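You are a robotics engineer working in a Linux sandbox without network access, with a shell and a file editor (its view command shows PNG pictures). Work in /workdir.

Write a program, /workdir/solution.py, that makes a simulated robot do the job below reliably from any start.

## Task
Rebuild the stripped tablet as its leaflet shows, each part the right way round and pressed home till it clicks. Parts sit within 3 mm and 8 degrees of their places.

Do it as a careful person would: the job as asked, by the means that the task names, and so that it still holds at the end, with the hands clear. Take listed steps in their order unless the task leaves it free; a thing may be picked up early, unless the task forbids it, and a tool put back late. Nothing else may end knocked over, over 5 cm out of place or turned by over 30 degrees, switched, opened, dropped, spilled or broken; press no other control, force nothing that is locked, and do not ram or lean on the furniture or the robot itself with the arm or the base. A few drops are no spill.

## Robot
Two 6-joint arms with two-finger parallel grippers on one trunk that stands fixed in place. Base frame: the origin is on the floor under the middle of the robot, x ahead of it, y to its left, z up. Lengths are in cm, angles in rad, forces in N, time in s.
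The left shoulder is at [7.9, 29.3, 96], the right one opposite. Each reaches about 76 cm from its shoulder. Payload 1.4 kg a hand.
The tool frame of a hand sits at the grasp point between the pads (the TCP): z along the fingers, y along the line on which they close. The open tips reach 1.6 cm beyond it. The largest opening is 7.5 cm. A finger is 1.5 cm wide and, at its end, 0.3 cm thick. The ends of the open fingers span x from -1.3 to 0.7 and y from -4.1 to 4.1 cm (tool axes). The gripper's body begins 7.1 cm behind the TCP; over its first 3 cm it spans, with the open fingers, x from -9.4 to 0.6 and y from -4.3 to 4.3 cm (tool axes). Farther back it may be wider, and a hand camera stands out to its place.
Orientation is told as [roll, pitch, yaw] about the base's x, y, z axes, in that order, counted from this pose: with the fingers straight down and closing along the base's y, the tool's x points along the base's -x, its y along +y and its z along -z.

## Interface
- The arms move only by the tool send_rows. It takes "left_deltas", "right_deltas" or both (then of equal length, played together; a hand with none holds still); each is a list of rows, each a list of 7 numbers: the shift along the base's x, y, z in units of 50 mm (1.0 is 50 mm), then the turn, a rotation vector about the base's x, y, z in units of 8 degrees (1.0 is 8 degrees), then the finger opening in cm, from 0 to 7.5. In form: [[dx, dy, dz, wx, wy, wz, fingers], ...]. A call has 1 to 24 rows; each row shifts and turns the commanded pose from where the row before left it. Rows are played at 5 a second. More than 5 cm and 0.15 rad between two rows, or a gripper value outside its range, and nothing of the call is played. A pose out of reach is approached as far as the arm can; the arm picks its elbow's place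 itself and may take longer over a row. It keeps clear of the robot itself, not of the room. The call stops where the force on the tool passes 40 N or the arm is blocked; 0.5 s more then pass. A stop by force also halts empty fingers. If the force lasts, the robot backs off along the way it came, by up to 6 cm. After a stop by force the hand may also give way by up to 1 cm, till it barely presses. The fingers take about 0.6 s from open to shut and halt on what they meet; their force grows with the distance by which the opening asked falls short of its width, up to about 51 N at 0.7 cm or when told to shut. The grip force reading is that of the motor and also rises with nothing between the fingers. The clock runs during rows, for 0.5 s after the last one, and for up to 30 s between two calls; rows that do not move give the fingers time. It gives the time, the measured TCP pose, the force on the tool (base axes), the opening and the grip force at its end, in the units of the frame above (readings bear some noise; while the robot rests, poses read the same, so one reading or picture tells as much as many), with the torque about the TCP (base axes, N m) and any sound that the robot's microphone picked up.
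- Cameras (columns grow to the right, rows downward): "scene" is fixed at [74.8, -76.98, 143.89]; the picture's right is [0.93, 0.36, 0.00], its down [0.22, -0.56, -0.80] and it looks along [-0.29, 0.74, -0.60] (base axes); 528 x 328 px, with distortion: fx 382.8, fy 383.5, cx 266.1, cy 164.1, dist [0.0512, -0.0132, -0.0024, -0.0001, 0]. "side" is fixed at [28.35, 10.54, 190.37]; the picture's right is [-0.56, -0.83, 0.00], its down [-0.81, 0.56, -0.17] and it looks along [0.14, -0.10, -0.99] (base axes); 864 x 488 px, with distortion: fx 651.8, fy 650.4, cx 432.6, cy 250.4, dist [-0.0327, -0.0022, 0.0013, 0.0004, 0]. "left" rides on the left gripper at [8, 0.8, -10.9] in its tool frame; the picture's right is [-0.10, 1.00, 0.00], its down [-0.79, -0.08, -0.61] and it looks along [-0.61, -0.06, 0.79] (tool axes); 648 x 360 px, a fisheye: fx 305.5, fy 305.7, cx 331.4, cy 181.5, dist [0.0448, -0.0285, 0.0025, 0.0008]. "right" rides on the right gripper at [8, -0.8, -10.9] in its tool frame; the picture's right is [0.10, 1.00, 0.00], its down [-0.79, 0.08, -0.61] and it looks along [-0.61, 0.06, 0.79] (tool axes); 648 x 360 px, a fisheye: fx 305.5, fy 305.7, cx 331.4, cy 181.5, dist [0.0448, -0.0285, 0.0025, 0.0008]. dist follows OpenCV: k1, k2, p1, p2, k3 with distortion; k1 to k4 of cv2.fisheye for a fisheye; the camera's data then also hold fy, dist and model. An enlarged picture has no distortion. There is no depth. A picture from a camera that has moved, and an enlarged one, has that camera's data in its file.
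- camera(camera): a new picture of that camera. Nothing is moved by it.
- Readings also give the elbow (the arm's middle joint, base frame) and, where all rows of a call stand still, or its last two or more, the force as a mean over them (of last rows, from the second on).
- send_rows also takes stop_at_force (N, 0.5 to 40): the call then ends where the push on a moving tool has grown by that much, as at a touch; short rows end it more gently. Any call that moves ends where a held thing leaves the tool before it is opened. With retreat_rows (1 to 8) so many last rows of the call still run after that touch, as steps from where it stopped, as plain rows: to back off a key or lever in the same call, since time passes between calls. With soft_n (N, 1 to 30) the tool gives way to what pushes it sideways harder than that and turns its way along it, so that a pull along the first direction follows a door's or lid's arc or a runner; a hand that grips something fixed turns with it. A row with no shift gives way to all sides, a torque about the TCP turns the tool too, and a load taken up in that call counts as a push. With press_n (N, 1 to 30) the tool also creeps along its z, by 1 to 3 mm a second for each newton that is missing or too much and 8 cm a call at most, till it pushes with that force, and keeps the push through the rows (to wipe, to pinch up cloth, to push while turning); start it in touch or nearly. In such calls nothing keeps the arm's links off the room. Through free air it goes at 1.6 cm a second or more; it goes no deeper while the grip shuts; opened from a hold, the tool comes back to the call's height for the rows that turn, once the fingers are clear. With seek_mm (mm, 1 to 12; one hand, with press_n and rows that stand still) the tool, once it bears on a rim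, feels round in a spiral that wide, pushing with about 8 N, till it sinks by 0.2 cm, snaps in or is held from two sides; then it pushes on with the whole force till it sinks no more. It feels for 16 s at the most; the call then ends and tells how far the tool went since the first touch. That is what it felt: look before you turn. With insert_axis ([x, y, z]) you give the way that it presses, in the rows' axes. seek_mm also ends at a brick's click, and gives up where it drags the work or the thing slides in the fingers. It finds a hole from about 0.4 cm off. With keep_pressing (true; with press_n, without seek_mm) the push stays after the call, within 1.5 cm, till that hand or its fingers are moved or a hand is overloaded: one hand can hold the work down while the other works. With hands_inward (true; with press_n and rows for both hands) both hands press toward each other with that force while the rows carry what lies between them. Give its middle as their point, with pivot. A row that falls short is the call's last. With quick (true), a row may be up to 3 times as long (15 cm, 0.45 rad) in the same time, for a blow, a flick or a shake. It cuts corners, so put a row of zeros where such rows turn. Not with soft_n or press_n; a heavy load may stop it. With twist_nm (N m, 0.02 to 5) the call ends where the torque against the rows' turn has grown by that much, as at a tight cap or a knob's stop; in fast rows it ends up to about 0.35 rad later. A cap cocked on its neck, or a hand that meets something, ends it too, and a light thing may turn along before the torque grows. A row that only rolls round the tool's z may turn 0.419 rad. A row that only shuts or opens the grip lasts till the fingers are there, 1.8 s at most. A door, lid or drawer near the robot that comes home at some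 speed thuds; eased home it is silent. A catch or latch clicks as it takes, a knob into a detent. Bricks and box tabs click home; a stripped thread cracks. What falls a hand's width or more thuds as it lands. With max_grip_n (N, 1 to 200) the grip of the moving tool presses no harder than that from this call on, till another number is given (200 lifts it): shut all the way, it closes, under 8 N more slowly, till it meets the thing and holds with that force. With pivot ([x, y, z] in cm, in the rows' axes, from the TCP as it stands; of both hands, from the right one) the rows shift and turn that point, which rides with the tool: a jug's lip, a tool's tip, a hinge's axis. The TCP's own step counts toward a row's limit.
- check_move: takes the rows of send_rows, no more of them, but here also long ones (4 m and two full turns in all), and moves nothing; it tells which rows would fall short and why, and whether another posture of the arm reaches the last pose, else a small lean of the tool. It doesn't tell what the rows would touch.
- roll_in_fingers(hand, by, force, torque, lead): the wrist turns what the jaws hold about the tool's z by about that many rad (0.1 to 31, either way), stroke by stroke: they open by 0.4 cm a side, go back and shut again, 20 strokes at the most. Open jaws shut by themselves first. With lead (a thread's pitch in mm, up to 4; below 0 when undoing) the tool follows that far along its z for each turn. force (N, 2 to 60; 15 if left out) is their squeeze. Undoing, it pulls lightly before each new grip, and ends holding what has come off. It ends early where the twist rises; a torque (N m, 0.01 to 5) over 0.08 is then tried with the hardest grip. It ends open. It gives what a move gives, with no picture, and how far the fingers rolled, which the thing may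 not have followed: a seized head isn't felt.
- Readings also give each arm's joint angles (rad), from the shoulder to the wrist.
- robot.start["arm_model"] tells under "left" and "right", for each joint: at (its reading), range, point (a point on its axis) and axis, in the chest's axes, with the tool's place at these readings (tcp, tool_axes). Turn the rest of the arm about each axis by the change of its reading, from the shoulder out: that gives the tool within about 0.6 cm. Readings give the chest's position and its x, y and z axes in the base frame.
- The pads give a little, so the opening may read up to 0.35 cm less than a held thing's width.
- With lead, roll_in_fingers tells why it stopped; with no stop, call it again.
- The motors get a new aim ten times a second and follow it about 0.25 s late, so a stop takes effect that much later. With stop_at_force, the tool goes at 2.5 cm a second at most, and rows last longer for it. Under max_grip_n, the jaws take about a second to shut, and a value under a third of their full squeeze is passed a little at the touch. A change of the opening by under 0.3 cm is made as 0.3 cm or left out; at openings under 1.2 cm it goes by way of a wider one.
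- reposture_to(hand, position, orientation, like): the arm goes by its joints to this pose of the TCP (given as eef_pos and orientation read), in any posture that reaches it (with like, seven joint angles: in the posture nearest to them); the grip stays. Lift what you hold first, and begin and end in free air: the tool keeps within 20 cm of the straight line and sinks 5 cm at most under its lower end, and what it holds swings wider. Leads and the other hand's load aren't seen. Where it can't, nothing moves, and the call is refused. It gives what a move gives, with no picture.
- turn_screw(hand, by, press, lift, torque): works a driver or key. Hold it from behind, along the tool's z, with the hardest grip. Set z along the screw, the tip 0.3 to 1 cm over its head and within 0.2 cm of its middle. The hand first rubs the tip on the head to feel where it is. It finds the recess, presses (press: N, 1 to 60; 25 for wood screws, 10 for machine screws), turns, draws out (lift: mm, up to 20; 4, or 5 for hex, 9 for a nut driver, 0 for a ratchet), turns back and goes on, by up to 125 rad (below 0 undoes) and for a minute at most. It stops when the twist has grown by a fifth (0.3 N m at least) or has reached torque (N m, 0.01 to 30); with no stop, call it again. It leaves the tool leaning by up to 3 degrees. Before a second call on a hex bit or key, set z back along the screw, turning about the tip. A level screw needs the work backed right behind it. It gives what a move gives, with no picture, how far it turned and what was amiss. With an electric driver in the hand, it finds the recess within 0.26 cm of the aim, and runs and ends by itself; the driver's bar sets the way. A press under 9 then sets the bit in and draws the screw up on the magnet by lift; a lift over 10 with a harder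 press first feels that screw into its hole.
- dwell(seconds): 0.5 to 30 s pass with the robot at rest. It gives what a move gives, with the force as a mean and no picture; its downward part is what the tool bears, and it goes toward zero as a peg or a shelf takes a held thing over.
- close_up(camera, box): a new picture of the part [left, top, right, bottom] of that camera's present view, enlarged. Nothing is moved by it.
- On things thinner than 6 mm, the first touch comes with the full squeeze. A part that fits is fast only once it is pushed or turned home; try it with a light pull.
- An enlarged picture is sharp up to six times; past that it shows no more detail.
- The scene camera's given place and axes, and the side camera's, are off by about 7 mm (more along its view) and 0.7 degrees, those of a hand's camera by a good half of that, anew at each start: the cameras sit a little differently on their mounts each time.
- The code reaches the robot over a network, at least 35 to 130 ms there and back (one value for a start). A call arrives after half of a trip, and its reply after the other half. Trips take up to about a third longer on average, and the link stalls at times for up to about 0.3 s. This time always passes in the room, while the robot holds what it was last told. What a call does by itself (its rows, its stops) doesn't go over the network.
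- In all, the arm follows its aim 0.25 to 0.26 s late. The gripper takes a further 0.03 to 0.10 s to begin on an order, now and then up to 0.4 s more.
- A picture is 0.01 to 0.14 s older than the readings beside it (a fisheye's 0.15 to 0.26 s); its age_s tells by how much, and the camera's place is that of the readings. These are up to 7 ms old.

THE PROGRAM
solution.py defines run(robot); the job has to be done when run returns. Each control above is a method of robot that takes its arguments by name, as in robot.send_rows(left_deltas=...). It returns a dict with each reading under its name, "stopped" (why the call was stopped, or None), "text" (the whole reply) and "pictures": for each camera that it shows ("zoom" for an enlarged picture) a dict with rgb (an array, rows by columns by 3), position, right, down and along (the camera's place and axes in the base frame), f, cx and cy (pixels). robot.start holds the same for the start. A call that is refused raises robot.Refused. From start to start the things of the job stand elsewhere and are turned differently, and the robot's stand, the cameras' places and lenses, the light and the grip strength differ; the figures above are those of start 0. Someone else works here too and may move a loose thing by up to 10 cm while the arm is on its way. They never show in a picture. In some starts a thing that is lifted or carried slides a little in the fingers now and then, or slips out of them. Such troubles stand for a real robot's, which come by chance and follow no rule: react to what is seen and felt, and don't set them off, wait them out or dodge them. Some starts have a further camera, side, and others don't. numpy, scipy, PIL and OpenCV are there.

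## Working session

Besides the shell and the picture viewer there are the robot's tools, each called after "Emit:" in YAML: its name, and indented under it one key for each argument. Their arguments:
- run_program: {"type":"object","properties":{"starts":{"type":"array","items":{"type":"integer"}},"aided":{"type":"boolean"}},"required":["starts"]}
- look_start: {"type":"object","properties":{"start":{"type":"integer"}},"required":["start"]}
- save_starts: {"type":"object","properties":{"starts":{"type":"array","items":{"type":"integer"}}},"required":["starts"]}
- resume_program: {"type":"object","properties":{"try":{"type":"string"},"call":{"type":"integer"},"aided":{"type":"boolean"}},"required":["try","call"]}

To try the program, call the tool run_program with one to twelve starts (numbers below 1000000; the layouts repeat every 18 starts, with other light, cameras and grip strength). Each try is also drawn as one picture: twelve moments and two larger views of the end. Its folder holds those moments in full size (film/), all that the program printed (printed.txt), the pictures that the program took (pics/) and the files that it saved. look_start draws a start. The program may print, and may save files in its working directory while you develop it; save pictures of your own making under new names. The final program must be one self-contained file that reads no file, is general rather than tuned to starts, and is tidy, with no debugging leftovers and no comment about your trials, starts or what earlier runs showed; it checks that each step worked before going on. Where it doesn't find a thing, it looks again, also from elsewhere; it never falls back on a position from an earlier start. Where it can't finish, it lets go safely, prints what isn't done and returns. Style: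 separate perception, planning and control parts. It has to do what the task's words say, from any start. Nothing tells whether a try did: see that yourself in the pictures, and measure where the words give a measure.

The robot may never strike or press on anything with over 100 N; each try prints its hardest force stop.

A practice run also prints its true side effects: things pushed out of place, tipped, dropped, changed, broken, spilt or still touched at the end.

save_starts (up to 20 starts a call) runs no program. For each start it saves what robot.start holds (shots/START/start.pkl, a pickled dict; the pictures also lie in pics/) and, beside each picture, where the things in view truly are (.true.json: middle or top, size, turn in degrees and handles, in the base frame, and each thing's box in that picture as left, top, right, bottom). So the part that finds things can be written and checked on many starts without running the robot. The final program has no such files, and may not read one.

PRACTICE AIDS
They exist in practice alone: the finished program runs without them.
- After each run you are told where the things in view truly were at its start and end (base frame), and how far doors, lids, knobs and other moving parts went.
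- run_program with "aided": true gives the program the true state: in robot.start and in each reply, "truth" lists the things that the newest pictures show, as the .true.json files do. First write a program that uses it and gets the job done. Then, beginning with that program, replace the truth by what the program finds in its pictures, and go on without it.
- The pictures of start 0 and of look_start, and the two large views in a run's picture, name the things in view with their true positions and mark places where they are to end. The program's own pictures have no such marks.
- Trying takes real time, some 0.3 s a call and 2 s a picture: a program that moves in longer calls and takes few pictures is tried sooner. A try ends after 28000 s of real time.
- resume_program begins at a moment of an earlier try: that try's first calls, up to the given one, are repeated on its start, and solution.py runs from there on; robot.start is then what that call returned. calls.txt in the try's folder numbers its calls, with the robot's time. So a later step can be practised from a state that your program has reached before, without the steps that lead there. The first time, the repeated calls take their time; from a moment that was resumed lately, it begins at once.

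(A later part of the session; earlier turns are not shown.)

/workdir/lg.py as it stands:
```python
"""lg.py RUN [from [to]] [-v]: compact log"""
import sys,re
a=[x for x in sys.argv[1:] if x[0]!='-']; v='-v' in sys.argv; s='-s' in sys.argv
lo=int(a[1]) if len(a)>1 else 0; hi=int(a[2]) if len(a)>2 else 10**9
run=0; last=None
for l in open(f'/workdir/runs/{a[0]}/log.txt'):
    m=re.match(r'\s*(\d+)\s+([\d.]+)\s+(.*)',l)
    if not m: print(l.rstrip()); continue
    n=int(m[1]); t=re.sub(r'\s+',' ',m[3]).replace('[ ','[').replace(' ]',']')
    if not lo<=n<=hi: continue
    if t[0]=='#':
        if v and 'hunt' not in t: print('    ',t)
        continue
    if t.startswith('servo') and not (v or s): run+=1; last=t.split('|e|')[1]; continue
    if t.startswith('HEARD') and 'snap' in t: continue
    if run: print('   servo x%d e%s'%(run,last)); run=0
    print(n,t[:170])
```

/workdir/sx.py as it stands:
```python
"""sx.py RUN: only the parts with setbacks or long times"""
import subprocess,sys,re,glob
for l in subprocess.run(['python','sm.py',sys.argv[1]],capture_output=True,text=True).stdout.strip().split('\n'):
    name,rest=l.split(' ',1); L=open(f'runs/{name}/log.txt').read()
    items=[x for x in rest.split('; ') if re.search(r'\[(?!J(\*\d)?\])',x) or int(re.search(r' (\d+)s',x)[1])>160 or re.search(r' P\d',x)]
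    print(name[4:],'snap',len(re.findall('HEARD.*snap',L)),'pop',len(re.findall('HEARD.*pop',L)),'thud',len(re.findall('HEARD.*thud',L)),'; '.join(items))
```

Emit:
run_program:
  starts: [132,133,134,135,136,137,138,139,140,141,142,143]
  aided: true

```text
start 132: the program ran to its end; ended at 1591 s after 1249 calls; force stops 0; side effects: none; picture: runs/042_start132/film.png
truly, at the start (base frame, cm): tablet main board middle [43.2, -22.1, 75.6], turned -94.0 degrees; tablet socket board middle [42.6, -31.8, 75.7], turned -94.0 degrees; large shield can middle [37.0, -18.2, 75.5], turned -94.0 degrees; small shield can middle [36.6, -23.3, 75.5], turned -94.0 degrees; copper heat sink middle [36.2, -30.0, 75.5], turned -94.0 degrees; tablet ribbon middle [52.5, -37.2, 75.6], turned -94.0 degrees; rear camera middle [33.5, 35.3, 75.8], turned -86.0 degrees; selfie camera middle [33.8, 31.1, 75.7], turned -86.0 degrees; modem middle [35.7, -36.9, 75.6], turned -94.0 degrees; headphone socket middle [34.1, 26.7, 75.7], turned -86.0 degrees; vibration motor middle [42.1, -37.7, 75.6], turned -94.0 degrees; antenna middle [34.5, 21.6, 75.7], turned -86.0 degrees; antenna middle [40.1, 23.5, 75.7], turned -86.0 degrees; tablet speaker middle [39.4, 33.9, 75.8], turned -86.0 degrees; tablet speaker middle [39.7, 28.9, 75.8], turned -86.0 degrees; tablet battery middle [45.5, 9.2, 75.1], turned -43.0 degrees
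truly, at the end (base frame, cm): tablet main board middle [53.8, 3.0, 74.7], turned -88.0 degrees; tablet socket board middle [41.8, 2.6, 74.8], turned -87.0 degrees; large shield can middle [54.4, 4.5, 75.0], turned -88.0 degrees; small shield can middle [54.5, 1.3, 75.0], turned -89.0 degrees; copper heat sink middle [54.4, 3.1, 75.3], turned -88.0 degrees; tablet ribbon middle [47.3, 2.8, 75.0], turned -88.0 degrees; rear camera middle [53.7, 12.2, 74.9], turned -89.0 degrees; selfie camera middle [54.4, 9.5, 74.8], turned -89.0 degrees; modem middle [49.5, 12.3, 74.8], turned -88.0 degrees; headphone socket middle [49.0, -7.7, 74.9], turned -89.0 degrees; vibration motor middle [47.7, -5.6, 74.8], turned -88.0 degrees; antenna middle [52.3, -6.6, 74.8], turned -88.0 degrees; antenna middle [55.3, -4.3, 74.8], turned -88.0 degrees; tablet speaker middle [43.7, -6.5, 74.9], turned -88.0 degrees; tablet speaker middle [43.1, 11.9, 74.9], turned -88.0 degrees; tablet battery middle [47.1, 6.8, 74.9], turned -88.0 degrees
Done: every part has clicked home.
calls 1249 pics 388 clock 1591 real 2390 cpu 254

start 133: the program ran to its end; ended at 1454 s after 1160 calls; force stops 0; side effects: none; picture: runs/042_start133/film.png
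truly, at the start (base frame, cm): tablet main board middle [47.2, -3.1, 75.6], turned -84.0 degrees; tablet socket board middle [48.3, -12.8, 75.7], turned -84.0 degrees; large shield can middle [40.3, -0.4, 75.5], turned -84.0 degrees; small shield can middle [40.9, -5.5, 75.5], turned -84.0 degrees; copper heat sink middle [41.7, -12.2, 75.5], turned -84.0 degrees; tablet ribbon middle [59.1, -16.3, 75.6], turned -84.0 degrees; rear camera middle [28.3, 50.2, 75.8], turned -69.0 degrees; selfie camera middle [29.9, 46.2, 75.7], turned -69.0 degrees; modem middle [42.4, -19.1, 75.6], turned -84.0 degrees; headphone socket middle [31.4, 42.2, 75.7], turned -69.0 degrees; vibration motor middle [48.9, -18.7, 75.6], turned -84.0 degrees; antenna middle [33.3, 37.3, 75.7], turned -69.0 degrees; antenna middle [38.1, 40.8, 75.7], turned -69.0 degrees; tablet speaker middle [34.3, 50.5, 75.8], turned -69.0 degrees; tablet speaker middle [36.2, 45.9, 75.8], turned -69.0 degrees; tablet battery middle [61.0, 10.9, 74.5], turned 147.0 degrees
truly, at the end (base frame, cm): tablet main board middle [49.1, 17.7, 74.7], turned -90.0 degrees; tablet socket board middle [37.1, 17.7, 74.8], turned -91.0 degrees; large shield can middle [49.7, 19.1, 75.0], turned -90.0 degrees; small shield can middle [49.7, 15.9, 75.0], turned -90.0 degrees; copper heat sink middle [49.7, 17.7, 75.3], turned -90.0 degrees; tablet ribbon middle [42.5, 17.7, 75.0], turned -90.0 degrees; rear camera middle [49.2, 26.9, 74.9], turned -91.0 degrees; selfie camera middle [49.9, 24.1, 74.8], turned -90.0 degrees; modem middle [45.1, 27.1, 74.8], turned -90.0 degrees; headphone socket middle [43.9, 7.1, 74.9], turned -90.0 degrees; vibration motor middle [42.7, 9.3, 74.8], turned -90.0 degrees; antenna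 middle [50.3, 10.3, 74.8], turned -90.0 degrees; antenna middle [47.3, 8.1, 74.8], turned -90.0 degrees; tablet speaker middle [38.7, 8.5, 74.9], turned -90.0 degrees; tablet speaker middle [38.7, 26.9, 74.9], turned -92.0 degrees; tablet battery middle [42.5, 21.7, 74.9], turned -90.0 degrees
Done: every part has clicked home.
calls 1160 pics 356 clock 1454 real 2104 cpu 196

start 134: the program ran to its end; ended at 1544 s after 1114 calls; force stops 0; side effects: none; picture: runs/042_start134/film.png
truly, at the start (base frame, cm): tablet main board middle [47.4, -23.1, 75.6], turned -117.0 degrees; tablet socket board middle [42.9, -31.8, 75.7], turned -117.0 degrees; large shield can middle [43.1, -17.1, 75.5], turned -117.0 degrees; small shield can middle [40.8, -21.7, 75.5], turned -117.0 degrees; copper heat sink middle [37.7, -27.7, 75.5], turned -117.0 degrees; tablet ribbon middle [50.0, -40.7, 75.6], turned -117.0 degrees; rear camera middle [28.7, 40.0, 75.8], turned -89.0 degrees; selfie camera middle [28.8, 35.7, 75.7], turned -89.0 degrees; modem middle [34.6, -33.8, 75.6], turned -117.0 degrees; headphone socket middle [28.9, 31.4, 75.7], turned -89.0 degrees; vibration motor middle [40.2, -37.0, 75.6], turned -117.0 degrees; antenna middle [29.0, 26.2, 75.7], turned -89.0 degrees; antenna middle [34.7, 27.9, 75.7], turned -89.0 degrees; tablet speaker middle [34.5, 38.3, 75.8], turned -89.0 degrees; tablet speaker middle [34.6, 33.3, 75.8], turned -89.0 degrees; tablet battery middle [32.1, -5.0, 74.8], turned -56.0 degrees
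truly, at the end (base frame, cm): tablet main board middle [49.1, 2.7, 74.7], turned -91.0 degrees; tablet socket board middle [37.1, 2.9, 74.8], turned -91.0 degrees; large shield can middle [49.7, 4.1, 75.0], turned -91.0 degrees; small shield can middle [49.7, 0.9, 75.0], turned -90.0 degrees; copper heat sink middle [49.7, 2.7, 75.3], turned -90.0 degrees; tablet ribbon middle [42.5, 2.8, 75.0], turned -90.0 degrees; rear camera middle [49.4, 11.9, 74.9], turned -91.0 degrees; selfie camera middle [50.0, 9.1, 74.8], turned -91.0 degrees; modem middle [45.2, 12.2, 74.8], turned -91.0 degrees; headphone socket middle [43.8, -7.8, 74.9], turned -90.0 degrees; vibration motor middle [42.6, -5.6, 74.8], turned -90.0 degrees; antenna middle [47.2, -6.8, 74.8], turned -91.0 degrees; antenna middle [50.2, -4.7, 74.8], turned -91.0 degrees; tablet speaker middle [38.6, -6.3, 74.9], turned -90.0 degrees; tablet speaker middle [38.8, 12.1, 74.9], turned -91.0 degrees; tablet battery middle [42.5, 6.8, 74.9], turned -91.0 degrees
Done: every part has clicked home.
calls 1114 pics 346 clock 1544 real 2256 cpu 241

start 135: the program ran to its end; ended at 1989 s after 1347 calls; force stops 0; side effects: none; picture: runs/042_start135/film.png
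truly, at the start (base frame, cm): tablet main board middle [38.3, -20.9, 75.6], turned -95.0 degrees; tablet socket board middle [37.5, -30.7, 75.7], turned -95.0 degrees; large shield can middle [32.1, -16.9, 75.5], turned -95.0 degrees; small shield can middle [31.7, -22.1, 75.5], turned -95.0 degrees; copper heat sink middle [31.1, -28.8, 75.5], turned -95.0 degrees; tablet ribbon middle [47.4, -36.2, 75.6], turned -95.0 degrees; rear camera middle [32.3, 45.0, 75.8], turned -125.0 degrees; selfie camera middle [29.8, 41.5, 75.7], turned -125.0 degrees; modem middle [30.5, -35.7, 75.6], turned -95.0 degrees; headphone socket middle [27.3, 37.9, 75.7], turned -125.0 degrees; vibration motor middle [37.0, -36.5, 75.6], turned -95.0 degrees; antenna middle [24.4, 33.7, 75.7], turned -125.0 degrees; antenna middle [30.0, 31.7, 75.7], turned -125.0 degrees; tablet speaker middle [35.9, 40.2, 75.8], turned -125.0 degrees; tablet speaker middle [33.1, 36.1, 75.8], turned -125.0 degrees; tablet battery middle [27.7, 1.4, 74.9], turned -106.0 degrees
truly, at the end (base frame, cm): tablet main board middle [44.3, 2.9, 74.7], turned -90.0 degrees; tablet socket board middle [32.3, 2.8, 74.8], turned -89.0 degrees; large shield can middle [44.9, 4.3, 75.0], turned -89.0 degrees; small shield can middle [44.9, 1.1, 75.0], turned -89.0 degrees; copper heat sink middle [44.9, 2.9, 75.3], turned -90.0 degrees; tablet ribbon middle [37.8, 2.8, 75.0], turned -90.0 degrees; rear camera middle [44.4, 12.1, 74.9], turned -89.0 degrees; selfie camera middle [45.1, 9.3, 74.8], turned -89.0 degrees; modem middle [40.2, 12.2, 74.8], turned -88.0 degrees; headphone socket middle [39.2, -7.8, 74.9], turned -91.0 degrees; vibration motor middle [38.0, -5.6, 74.8], turned -90.0 degrees;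 antenna middle [42.6, -6.8, 74.8], turned -90.0 degrees; antenna middle [45.6, -4.5, 74.8], turned -90.0 degrees; tablet speaker middle [34.0, -6.4, 74.9], turned -90.0 degrees; tablet speaker middle [33.9, 12.0, 74.9], turned -89.0 degrees; tablet battery middle [37.7, 6.8, 74.9], turned -89.0 degrees
Not done (the cover was not found): cover.
calls 1347 pics 438 clock 1989 real 2871 cpu 493

start 136: the program ran to its end; ended at 1571 s after 1139 calls; force stops 0; side effects: none; picture: runs/042_start136/film.png
truly, at the start (base frame, cm): tablet main board middle [34.0, -19.3, 75.6], turned -82.0 degrees; tablet socket board middle [35.4, -29.0, 75.7], turned -82.0 degrees; large shield can middle [27.1, -16.8, 75.5], turned -82.0 degrees; small shield can middle [27.8, -22.0, 75.5], turned -82.0 degrees; copper heat sink middle [28.8, -28.6, 75.5], turned -82.0 degrees; tablet ribbon middle [46.3, -32.1, 75.6], turned -82.0 degrees; rear camera middle [23.2, 46.9, 75.8], turned -89.0 degrees; selfie camera middle [23.3, 42.7, 75.7], turned -89.0 degrees; modem middle [29.8, -35.4, 75.6], turned -82.0 degrees; headphone socket middle [23.3, 38.3, 75.7], turned -89.0 degrees; vibration motor middle [36.3, -34.8, 75.6], turned -82.0 degrees; antenna middle [23.4, 33.1, 75.7], turned -89.0 degrees; antenna middle [29.1, 34.8, 75.7], turned -89.0 degrees; tablet speaker middle [29.0, 45.2, 75.8], turned -89.0 degrees; tablet speaker middle [29.1, 40.2, 75.8], turned -89.0 degrees; tablet battery middle [54.2, 4.8, 74.5], turned -64.0 degrees
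truly, at the end (base frame, cm): tablet main board middle [44.6, 8.3, 74.7], turned -89.0 degrees; tablet socket board middle [32.6, 8.1, 74.8], turned -89.0 degrees; large shield can middle [45.2, 9.8, 75.0], turned -89.0 degrees; small shield can middle [45.3, 6.6, 75.0], turned -89.0 degrees; copper heat sink middle [45.2, 8.4, 75.3], turned -89.0 degrees; tablet ribbon middle [38.1, 8.2, 75.0], turned -89.0 degrees; rear camera middle [44.7, 17.5, 74.9], turned -89.0 degrees; selfie camera middle [45.3, 14.8, 74.8], turned -89.0 degrees; modem middle [40.5, 17.7, 74.8], turned -89.0 degrees; headphone socket middle [39.6, -2.3, 74.9], turned -90.0 degrees; vibration motor middle [38.4, -0.2, 74.8], turned -89.0 degrees; antenna middle [43.0, -1.3, 74.8], turned -89.0 degrees; antenna middle [46.0, 1.0, 74.8], turned -89.0 degrees; tablet speaker middle [34.4, -1.0, 74.9], turned -89.0 degrees; tablet speaker middle [34.1, 17.4, 74.9], turned -89.0 degrees; tablet battery middle [38.0, 12.2, 74.9], turned -89.0 degrees
Done: every part has clicked home.
calls 1139 pics 363 clock 1571 real 2354 cpu 234

start 137: the program ran to its end; ended at 1751 s after 1373 calls; force stops 0; side effects: none; picture: runs/042_start137/film.png
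truly, at the start (base frame, cm): tablet main board middle [56.6, -19.5, 75.6], turned -96.0 degrees; tablet socket board middle [55.5, -29.3, 75.7], turned -96.0 degrees; large shield can middle [50.5, -15.4, 75.5], turned -96.0 degrees; small shield can middle [50.0, -20.6, 75.5], turned -96.0 degrees; copper heat sink middle [49.2, -27.2, 75.5], turned -96.0 degrees; tablet ribbon middle [65.3, -35.0, 75.6], turned -96.0 degrees; rear camera middle [46.3, 37.4, 75.8], turned -84.0 degrees; selfie camera middle [46.8, 33.2, 75.7], turned -84.0 degrees; modem middle [48.5, -34.1, 75.6], turned -96.0 degrees; headphone socket middle [47.2, 28.9, 75.7], turned -84.0 degrees; vibration motor middle [54.9, -35.1, 75.6], turned -96.0 degrees; antenna middle [47.7, 23.7, 75.7], turned -84.0 degrees; antenna middle [53.3, 25.8, 75.7], turned -84.0 degrees; tablet speaker middle [52.3, 36.1, 75.8], turned -84.0 degrees; tablet speaker middle [52.8, 31.2, 75.8], turned -84.0 degrees; tablet battery middle [73.2, -12.5, 74.8], turned -14.0 degrees
truly, at the end (base frame, cm): tablet main board middle [63.0, 3.2, 74.7], turned -90.0 degrees; tablet socket board middle [51.0, 3.3, 74.8], turned -90.0 degrees; large shield can middle [63.6, 4.6, 75.0], turned -90.0 degrees; small shield can middle [63.6, 1.4, 75.0], turned -90.0 degrees; copper heat sink middle [63.6, 3.2, 75.3], turned -90.0 degrees; tablet ribbon middle [56.5, 3.3, 75.0], turned -90.0 degrees; rear camera middle [63.2, 12.4, 74.9], turned -90.0 degrees; selfie camera middle [63.8, 9.6, 74.8], turned -90.0 degrees; modem middle [59.0, 12.6, 74.8], turned -90.0 degrees; headphone socket middle [57.8, -7.3, 74.9], turned -90.0 degrees; vibration motor middle [56.6, -5.1, 74.8], turned -67.0 degrees; antenna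 middle [64.2, -4.2, 74.8], turned -91.0 degrees; antenna middle [61.2, -6.4, 74.8], turned -90.0 degrees; tablet speaker middle [52.6, -5.9, 74.9], turned -90.0 degrees; tablet speaker middle [52.6, 12.5, 74.9], turned -90.0 degrees; tablet battery middle [56.4, -0.7, 74.9], turned -90.0 degrees
Done: every part has clicked home.
calls 1373 pics 405 clock 1751 real 2459 cpu 223

start 138: the program ran to its end; ended at 1910 s after 1417 calls; force stops 0; side effects: none; picture: runs/042_start138/film.png
truly, at the start (base frame, cm): tablet main board middle [43.5, -16.3, 75.6], turned -65.0 degrees; tablet socket board middle [47.6, -25.2, 75.7], turned -65.0 degrees; large shield can middle [36.1, -16.0, 75.5], turned -65.0 degrees; small shield can middle [38.3, -20.7, 75.5], turned -65.0 degrees; copper heat sink middle [41.2, -26.7, 75.5], turned -65.0 degrees; tablet ribbon middle [59.0, -25.0, 75.6], turned -65.0 degrees; rear camera middle [34.8, 52.6, 75.8], turned -91.0 degrees; selfie camera middle [34.8, 48.4, 75.7], turned -91.0 degrees; modem middle [44.1, -33.0, 75.6], turned -65.0 degrees; headphone socket middle [34.7, 44.0, 75.7], turned -91.0 degrees; vibration motor middle [50.1, -30.5, 75.6], turned -65.0 degrees; antenna middle [34.6, 38.8, 75.7], turned -91.0 degrees; antenna middle [40.4, 40.2, 75.7], turned -91.0 degrees; tablet speaker middle [40.5, 50.6, 75.8], turned -91.0 degrees; tablet speaker middle [40.5, 45.6, 75.8], turned -91.0 degrees; tablet battery middle [38.3, 7.8, 74.9], turned 20.0 degrees
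truly, at the end (base frame, cm): tablet main board middle [53.7, 12.8, 74.7], turned -91.0 degrees; tablet socket board middle [41.7, 13.0, 74.8], turned -91.0 degrees; large shield can middle [54.3, 14.1, 75.0], turned -91.0 degrees; small shield can middle [54.3, 10.9, 75.0], turned -91.0 degrees; copper heat sink middle [54.3, 12.7, 75.3], turned -91.0 degrees; tablet ribbon middle [47.2, 12.9, 75.0], turned -91.0 degrees; rear camera middle [54.1, 21.9, 74.9], turned -92.0 degrees; selfie camera middle [54.7, 19.1, 74.8], turned -91.0 degrees; modem middle [49.9, 22.2, 74.8], turned -91.0 degrees; headphone socket middle [48.3, 2.3, 74.9], turned -92.0 degrees; vibration motor middle [47.1, 4.5, 74.8], turned -92.0 degrees; antenna middle [51.7, 3.2, 74.8], turned -93.0 degrees; antenna middle [54.7, 5.3, 74.8], turned -92.0 degrees; tablet speaker middle [43.1, 3.8, 74.9], turned -92.0 degrees; tablet speaker middle [43.5, 22.2, 74.9], turned -91.0 degrees; tablet battery middle [47.2, 16.9, 74.9], turned -91.0 degrees
Done: every part has clicked home.
calls 1417 pics 453 clock 1910 real 2834 cpu 306

start 139: the program ran to its end; ended at 2231 s after 1669 calls; force stops 0; side effects: none; picture: runs/042_start139/film.png
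truly, at the start (base frame, cm): tablet main board middle [46.2, -27.2, 75.6], turned -60.0 degrees; tablet socket board middle [51.2, -35.7, 75.7], turned -60.0 degrees; large shield can middle [38.9, -27.6, 75.5], turned -60.0 degrees; small shield can middle [41.5, -32.0, 75.5], turned -60.0 degrees; copper heat sink middle [44.9, -37.8, 75.5], turned -60.0 degrees; tablet ribbon middle [62.5, -34.5, 75.6], turned -60.0 degrees; rear camera middle [43.6, 39.4, 75.8], turned -99.0 degrees; selfie camera middle [42.9, 35.2, 75.7], turned -99.0 degrees; modem middle [48.4, -43.8, 75.6], turned -60.0 degrees; headphone socket middle [42.2, 30.9, 75.7], turned -99.0 degrees; vibration motor middle [54.2, -40.7, 75.6], turned -60.0 degrees; antenna middle [41.4, 25.8, 75.7], turned -99.0 degrees; antenna middle [47.3, 26.4, 75.7], turned -99.0 degrees; tablet speaker middle [48.9, 36.7, 75.8], turned -99.0 degrees; tablet speaker middle [48.1, 31.8, 75.8], turned -99.0 degrees; tablet battery middle [45.1, 2.6, 75.0], turned 54.0 degrees
truly, at the end (base frame, cm): tablet main board middle [57.4, 2.9, 74.7], turned -90.0 degrees; tablet socket board middle [45.4, 3.0, 74.8], turned -91.0 degrees; large shield can middle [58.0, 4.3, 75.0], turned -90.0 degrees; small shield can middle [58.0, 1.1, 75.0], turned -91.0 degrees; copper heat sink middle [58.0, 2.9, 75.3], turned -90.0 degrees; tablet ribbon middle [50.8, 3.0, 75.0], turned -90.0 degrees; rear camera middle [57.7, 12.1, 74.9], turned -90.0 degrees; selfie camera middle [58.2, 9.3, 74.8], turned -91.0 degrees; modem middle [53.5, 12.3, 74.8], turned -90.0 degrees; headphone socket middle [52.1, -7.6, 74.9], turned -90.0 degrees; vibration motor middle [50.9, -5.4, 74.8], turned -92.0 degrees; antenna middle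 [55.5, -6.7, 74.8], turned -91.0 degrees; antenna middle [58.5, -4.5, 74.8], turned -91.0 degrees; tablet speaker middle [46.9, -6.2, 74.9], turned -91.0 degrees; tablet speaker middle [47.1, 12.2, 74.9], turned -90.0 degrees; tablet battery middle [50.8, 7.0, 74.9], turned -90.0 degrees
Done: every part has clicked home.
calls 1669 pics 503 clock 2231 real 3124 cpu 344

start 140: the program ran to its end; ended at 2166 s after 1391 calls; force stops 0; side effects: none; picture: runs/042_start140/film.png
truly, at the start (base frame, cm): tablet main board middle [43.7, -5.9, 75.6], turned -84.0 degrees; tablet socket board middle [44.7, -15.6, 75.7], turned -84.0 degrees; large shield can middle [36.9, -3.1, 75.5], turned -84.0 degrees; small shield can middle [37.4, -8.2, 75.5], turned -84.0 degrees; copper heat sink middle [38.1, -14.9, 75.5], turned -84.0 degrees; tablet ribbon middle [55.4, -19.2, 75.6], turned -84.0 degrees; rear camera middle [24.6, 48.5, 75.8], turned -78.0 degrees; selfie camera middle [25.4, 44.3, 75.7], turned -78.0 degrees; modem middle [38.7, -21.8, 75.6], turned -84.0 degrees; headphone socket middle [26.3, 40.0, 75.7], turned -78.0 degrees; vibration motor middle [45.2, -21.4, 75.6], turned -84.0 degrees; antenna middle [27.4, 35.0, 75.7], turned -78.0 degrees; antenna middle [32.7, 37.6, 75.7], turned -78.0 degrees; tablet speaker middle [30.6, 47.8, 75.8], turned -78.0 degrees; tablet speaker middle [31.6, 42.9, 75.8], turned -78.0 degrees; tablet battery middle [57.2, 25.4, 74.5], turned -51.0 degrees
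truly, at the end (base frame, cm): tablet main board middle [45.6, 17.4, 74.7], turned -90.0 degrees; tablet socket board middle [33.6, 17.5, 74.8], turned -91.0 degrees; large shield can middle [46.2, 18.8, 75.0], turned -90.0 degrees; small shield can middle [46.2, 15.6, 75.0], turned -91.0 degrees; copper heat sink middle [46.2, 17.4, 75.3], turned -90.0 degrees; tablet ribbon middle [39.0, 17.5, 75.0], turned -90.0 degrees; rear camera middle [45.8, 26.6, 74.9], turned -90.0 degrees; selfie camera middle [46.4, 23.8, 74.8], turned -90.0 degrees; modem middle [41.6, 26.8, 74.8], turned -90.0 degrees; headphone socket middle [40.4, 6.8, 74.9], turned -90.0 degrees; vibration motor middle [39.2, 9.1, 74.8], turned -101.0 degrees; antenna middle [43.8, 7.8, 74.8], turned -90.0 degrees; antenna middle [46.8, 10.0, 74.8], turned -90.0 degrees; tablet speaker middle [35.2, 8.3, 74.9], turned -90.0 degrees; tablet speaker middle [35.2, 26.7, 74.9], turned -90.0 degrees; tablet battery middle [39.0, 21.5, 74.9], turned -90.0 degrees
Done: every part has clicked home.
calls 1391 pics 407 clock 2166 real 2951 cpu 458

start 141: the program ran to its end; ended at 1651 s after 1300 calls; force stops 0; side effects: none; picture: runs/042_start141/film.png
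truly, at the start (base frame, cm): tablet main board middle [51.3, -5.1, 75.6], turned -85.0 degrees; tablet socket board middle [52.1, -14.8, 75.7], turned -85.0 degrees; large shield can middle [44.6, -2.2, 75.5], turned -85.0 degrees; small shield can middle [45.0, -7.3, 75.5], turned -85.0 degrees; copper heat sink middle [45.5, -14.0, 75.5], turned -85.0 degrees; tablet ribbon middle [62.8, -18.7, 75.6], turned -85.0 degrees; rear camera middle [38.4, 54.4, 75.8], turned -95.0 degrees; selfie camera middle [38.0, 50.1, 75.7], turned -95.0 degrees; modem middle [46.0, -20.9, 75.6], turned -85.0 degrees; headphone socket middle [37.7, 45.8, 75.7], turned -95.0 degrees; vibration motor middle [52.5, -20.7, 75.6], turned -85.0 degrees; antenna middle [37.2, 40.6, 75.7], turned -95.0 degrees; antenna middle [43.1, 41.7, 75.7], turned -95.0 degrees; tablet speaker middle [44.0, 52.0, 75.8], turned -95.0 degrees; tablet speaker middle [43.5, 47.0, 75.8], turned -95.0 degrees; tablet battery middle [64.1, -6.8, 75.7], turned 144.0 degrees
truly, at the end (base frame, cm): tablet main board middle [56.5, 18.2, 74.7], turned -89.0 degrees; tablet socket board middle [44.5, 17.9, 74.8], turned -90.0 degrees; large shield can middle [57.0, 19.6, 75.0], turned -89.0 degrees; small shield can middle [57.1, 16.4, 75.0], turned -89.0 degrees; copper heat sink middle [57.1, 18.2, 75.3], turned -89.0 degrees; tablet ribbon middle [49.9, 18.1, 75.0], turned -89.0 degrees; rear camera middle [56.5, 27.4, 74.9], turned -89.0 degrees; selfie camera middle [57.1, 24.6, 74.8], turned -89.0 degrees; modem middle [52.3, 27.5, 74.8], turned -89.0 degrees; headphone socket middle [51.5, 7.5, 74.9], turned -89.0 degrees; vibration motor middle [50.3, 9.7, 74.8], turned -89.0 degrees; antenna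 middle [54.9, 8.6, 74.8], turned -89.0 degrees; antenna middle [57.8, 10.8, 74.8], turned -87.0 degrees; tablet speaker middle [46.3, 8.8, 74.9], turned -89.0 degrees; tablet speaker middle [45.9, 27.2, 74.9], turned -90.0 degrees; tablet battery middle [50.0, 14.1, 74.9], turned -89.0 degrees
Done: every part has clicked home.
calls 1300 pics 403 clock 1651 real 2452 cpu 253

start 142: the program ran to its end; ended at 1353 s after 1036 calls; force stops 0; side effects: none; picture: runs/042_start142/film.png
truly, at the start (base frame, cm): tablet main board middle [41.1, -8.9, 75.6], turned -104.0 degrees; tablet socket board middle [38.7, -18.4, 75.7], turned -104.0 degrees; large shield can middle [35.6, -4.0, 75.5], turned -104.0 degrees; small shield can middle [34.3, -9.0, 75.5], turned -104.0 degrees; copper heat sink middle [32.7, -15.5, 75.5], turned -104.0 degrees; tablet ribbon middle [47.7, -25.4, 75.6], turned -104.0 degrees; rear camera middle [24.3, 42.6, 75.8], turned -86.0 degrees; selfie camera middle [24.5, 38.3, 75.7], turned -86.0 degrees; modem middle [31.1, -22.2, 75.6], turned -104.0 degrees; headphone socket middle [24.8, 34.0, 75.7], turned -86.0 degrees; vibration motor middle [37.3, -24.1, 75.6], turned -104.0 degrees; antenna middle [25.1, 28.8, 75.7], turned -86.0 degrees; antenna middle [30.8, 30.7, 75.7], turned -86.0 degrees; tablet speaker middle [30.1, 41.1, 75.8], turned -86.0 degrees; tablet speaker middle [30.4, 36.1, 75.8], turned -86.0 degrees; tablet battery middle [50.4, -13.9, 75.7], turned 55.0 degrees
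truly, at the end (base frame, cm): tablet main board middle [44.5, 12.9, 74.7], turned -90.0 degrees; tablet socket board middle [32.5, 12.9, 74.8], turned -90.0 degrees; large shield can middle [45.1, 14.3, 75.0], turned -90.0 degrees; small shield can middle [45.1, 11.1, 75.0], turned -90.0 degrees; copper heat sink middle [45.1, 12.9, 75.3], turned -90.0 degrees; tablet ribbon middle [38.0, 12.9, 75.0], turned -90.0 degrees; rear camera middle [44.7, 22.1, 74.9], turned -90.0 degrees; selfie camera middle [45.3, 19.3, 74.8], turned -90.0 degrees; modem middle [40.5, 22.3, 74.8], turned -91.0 degrees; headphone socket middle [39.3, 2.3, 74.9], turned -90.0 degrees; vibration motor middle [38.1, 4.5, 74.8], turned -90.0 degrees; antenna middle [42.7, 3.3, 74.8], turned -90.0 degrees; antenna middle [45.7, 5.5, 74.8], turned -90.0 degrees; tablet speaker middle [34.1, 3.7, 74.9], turned -90.0 degrees; tablet speaker middle [34.1, 22.1, 74.9], turned -90.0 degrees; tablet battery middle [37.9, 8.9, 74.9], turned -90.0 degrees
Done: every part has clicked home.
calls 1036 pics 329 clock 1353 real 2093 cpu 211

start 143: the program ran to its end; ended at 1949 s after 1482 calls; force stops 0; side effects: none; picture: runs/042_start143/film.png
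truly, at the start (base frame, cm): tablet main board middle [47.5, -29.6, 75.6], turned -89.0 degrees; tablet socket board middle [47.7, -39.3, 75.7], turned -89.0 degrees; large shield can middle [41.0, -26.1, 75.5], turned -89.0 degrees; small shield can middle [41.1, -31.3, 75.5], turned -89.0 degrees; copper heat sink middle [41.2, -38.0, 75.5], turned -89.0 degrees; tablet ribbon middle [58.1, -43.8, 75.6], turned -89.0 degrees; rear camera middle [37.5, 35.6, 75.8], turned -90.0 degrees; selfie camera middle [37.5, 31.3, 75.7], turned -90.0 degrees; modem middle [41.3, -44.9, 75.6], turned -89.0 degrees; headphone socket middle [37.6, 27.0, 75.7], turned -90.0 degrees; vibration motor middle [47.8, -45.1, 75.6], turned -89.0 degrees; antenna middle [37.6, 21.8, 75.7], turned -90.0 degrees; antenna middle [43.3, 23.4, 75.7], turned -90.0 degrees; tablet speaker middle [43.3, 33.8, 75.8], turned -90.0 degrees; tablet speaker middle [43.3, 28.8, 75.8], turned -90.0 degrees; tablet battery middle [47.3, -23.0, 75.4], turned 93.0 degrees
truly, at the end (base frame, cm): tablet main board middle [60.7, -2.0, 74.7], turned -91.0 degrees; tablet socket board middle [48.7, -1.9, 74.8], turned -91.0 degrees; large shield can middle [61.3, -0.6, 75.0], turned -90.0 degrees; small shield can middle [61.3, -3.8, 75.0], turned -91.0 degrees; copper heat sink middle [61.3, -2.0, 75.3], turned -91.0 degrees; tablet ribbon middle [54.2, -2.0, 75.0], turned -91.0 degrees; rear camera middle [61.0, 7.2, 74.9], turned -89.0 degrees; selfie camera middle [61.6, 4.4, 74.8], turned -91.0 degrees; modem middle [56.8, 7.4, 74.8], turned -91.0 degrees; headphone socket middle [55.4, -12.6, 74.9], turned -89.0 degrees; vibration motor middle [54.2, -10.4, 74.8], turned -91.0 degrees; antenna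 middle [58.8, -11.6, 74.8], turned -91.0 degrees; antenna middle [61.9, -9.5, 74.8], turned -90.0 degrees; tablet speaker middle [50.2, -11.1, 74.9], turned -91.0 degrees; tablet speaker middle [50.4, 7.3, 74.9], turned -91.0 degrees; tablet battery middle [54.2, 2.0, 74.9], turned -91.0 degrees
Done: every part has clicked home.
calls 1482 pics 464 clock 1949 real 2794 cpu 281
```

```bash
cd /workdir && python sx.py 042; python lg.py 042_start135 | tail -60
```

```text
start132 snap 18 pop 0 thud 0 clea@62 56s [shell or a tray has moved]; mode@466 152s L3 f24 [held thing left tool,modem is not in fingers]; spea@929 100s l4 f18 [slid]; batt@1072 113s f12 [hand has met something]; cove@1150 128s f30 [shell or a tray has moved]
start133 snap 18 pop 0 thud 0 batt@876 135s L3 f12 [battery can't be taken as pl*2]
start134 snap 18 pop 0 thud 0 surv@6 165s; batt@883 77s L2 f12 [battery has moved]
start135 snap 17 pop 0 thud 0 mode@433 166s L3 f30 [held thing left tool*2,modem is not in fingers,J*2,slid]; cove@1116 520s [cover is not where it was]
start136 snap 18 pop 0 thud 0 surv@6 183s; headsock@688 75s L2 [headphone socket can't be ta]
start137 snap 18 pop 0 thud 0 clea@50 90s [shell or a tray has moved*2]; batt@1128 169s L2 f12; cove@1237 174s f30 [shell or a tray has moved*3]
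start138 snap 18 pop 0 thud 0 surv@6 170s; heatsink@363 135s L2 f18 [slid]; mode@562 139s L2 f18 [slid]; moto@730 176s L4 f12 [motor is not where it was*2]; batt@1178 215s L2 l4 f18 [slid]
start139 snap 18 pop 0 thud 0 surv@6 164s; clea@61 140s L2 [held thing left tool,battery is not in fingers]; clea@158 106s [J*2,shell or a tray has moved*2]; ribb@639 81s L2 [fingers missed ribbon]; mode@706 199s L4 f24 [held thing left tool*2,modem is not in fingers,J*2,slid]; ante@1076 163s L3 [J*2,hand can't be steered to its]; spea@1346 71s f18 [slid]; cove@1524 206s L3 f30 [cover is not where it was,shell or a tray has moved*2]
start140 snap 18 pop 0 thud 0 sockboar@101 828s L6 [held thing left tool,socket board is not in finge,socket board has moved,socket board is not where it*3,socket board can't be taken *2,J*6,fingers missed socket board*3,slid*2]; largcan@501 85s L2 f18 [large can has moved]; ribb@668 103s L3 [fingers missed ribbon]; batt@1275 66s f12 [slid]
start141 snap 18 pop 0 thud 0 clea@61 63s [shell or a tray has moved]; batt@1101 168s L2 f12 [J*2,battery is not where it was]
start142 snap 18 pop 0 thud 0 
start143 snap 18 pop 0 thud 0 surv@6 167s; clea@59 98s [shell or a tray has moved*2]; batt@1107 213s L4 f18 [fingers missed battery*2]; cove@1347 188s L2 f24 [shell or a tray has moved*2]
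   servo x5 e 1.1
1095 landed [-0.037 0.007 0.021 -0.006 -0.005 -0.003] gap -0.02 drop 0.00
1099 lies [0.023 0.029 0. 0. 0. -0.004]
   servo x2 e 0.2
1110 pushed 12 lag 4.6 tip [-0.058 -0.036 0.505]
1111 pushed 18 lag 6.4 tip [-0.058 -0.038 0.406]
1116 DONE battery [0.005 0.022 0. 0. 0. -0.003] 
1116 CHECKPOINT 1116 == fit cover pics 353 real 2224s cpu 251s
1116 route left cost 0.0 + 0.1 pitch 10 at [-0. -0.4 1.9] w 2.4 open 3.4 4.359999999999999 final tilt 0.00
1119 SETBACK the cover is not where it was
1125 oddity 0.010 [42.237 10.152 74.95]
1140 oddity 0.183 [34.402 36.04 75.05]
1143 oddity 0.137 [24.885 34.022 75.05]
1146 oddity 0.174 [24.742 33.817 75.05]
1149 oddity 0.144 [25.085 34.309 75.05]
1153 oddity 0.135 [30.553 31.835 75.05]
1179 oddity 0.166 [37.288 40.001 75.05]
1185 oddity 0.011 [39.649 14.908 74.95]
1194 oddity 0.180 [24.901 34.133 75.05]
1197 oddity 0.185 [24.828 33.94 75.05]
1200 oddity 0.029 [39.59 11.108 74.95]
1203 oddity 0.070 [30.986 9.529 74.95]
1206 oddity 0.103 [30.427 42.227 75.05]
1209 oddity 0.057 [36.09 11.217 74.95]
1212 oddity 0.172 [24.815 34.01 75.05]
1215 oddity 0.109 [24.971 34.145 75.05]
1218 oddity 0.120 [34.859 39.928 75.05]
1221 oddity 0.000 [30.251 15.78 74.95]
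1224 oddity 0.004 [30.224 4.43 74.95]
1227 oddity 0.016 [33.198 14.623 74.95]
1230 oddity 0.023 [33.491 11.623 74.95]
1233 oddity 0.013 [39.089 10.959 74.95]
1238 oddity 0.127 [52.107 -15.702 75.05]
1241 oddity 0.109 [33.197 -6.927 74.95]
1244 oddity 0.047 [33.047 -7.076 74.95]
1247 oddity 0.014 [32.697 -7.126 74.95]
1250 oddity 0.161 [48.493 -23.062 75.05]
1253 oddity 0.244 [38.084 -30.071 75.05]
1256 oddity 0.154 [32.172 -22.018 75.05]
1259 oddity 0.101 [31.236 -22.387 75.05]
1262 oddity 0.184 [46.065 -38.006 75.05]
1265 oddity 0.271 [38.027 -30.718 75.05]
1268 oddity 0.178 [32.217 -22.072 75.05]
1271 oddity 0.163 [30.028 -36.586 75.05]
1274 oddity 0.202 [49.267 -36.432 75.05]
1277 oddity 0.225 [40.219 -19.568 75.05]
1280 oddity 0.224 [31.539 -30.294 75.05]
1283 oddity 0.197 [30.178 -36.599 75.05]
1311 oddity 0.129 [46.953 -34.22 75.05]
1314 oddity 0.175 [31.483 -35.46 75.05]
1317 oddity 0.149 [32.093 -17.242 75.05]
1320 oddity 0.235 [32.456 -21.642 75.05]
1323 oddity 0.129 [31.885 -17.324 75.05]
1326 oddity 0.162 [32.109 -22.163 75.05]
1329 oddity 0.188 [31.997 -28.528 75.05]
1333 oddity 0.225 [37.951 -31.013 75.05]
1336 oddity 0.149 [50.598 -34.442 75.05]
1339 oddity 0.167 [30.128 -36.594 75.05]
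1342 oddity 0.138 [32.234 -17.355 75.05]
1345 oddity 0.193 [32.785 -16.802 75.05]
```

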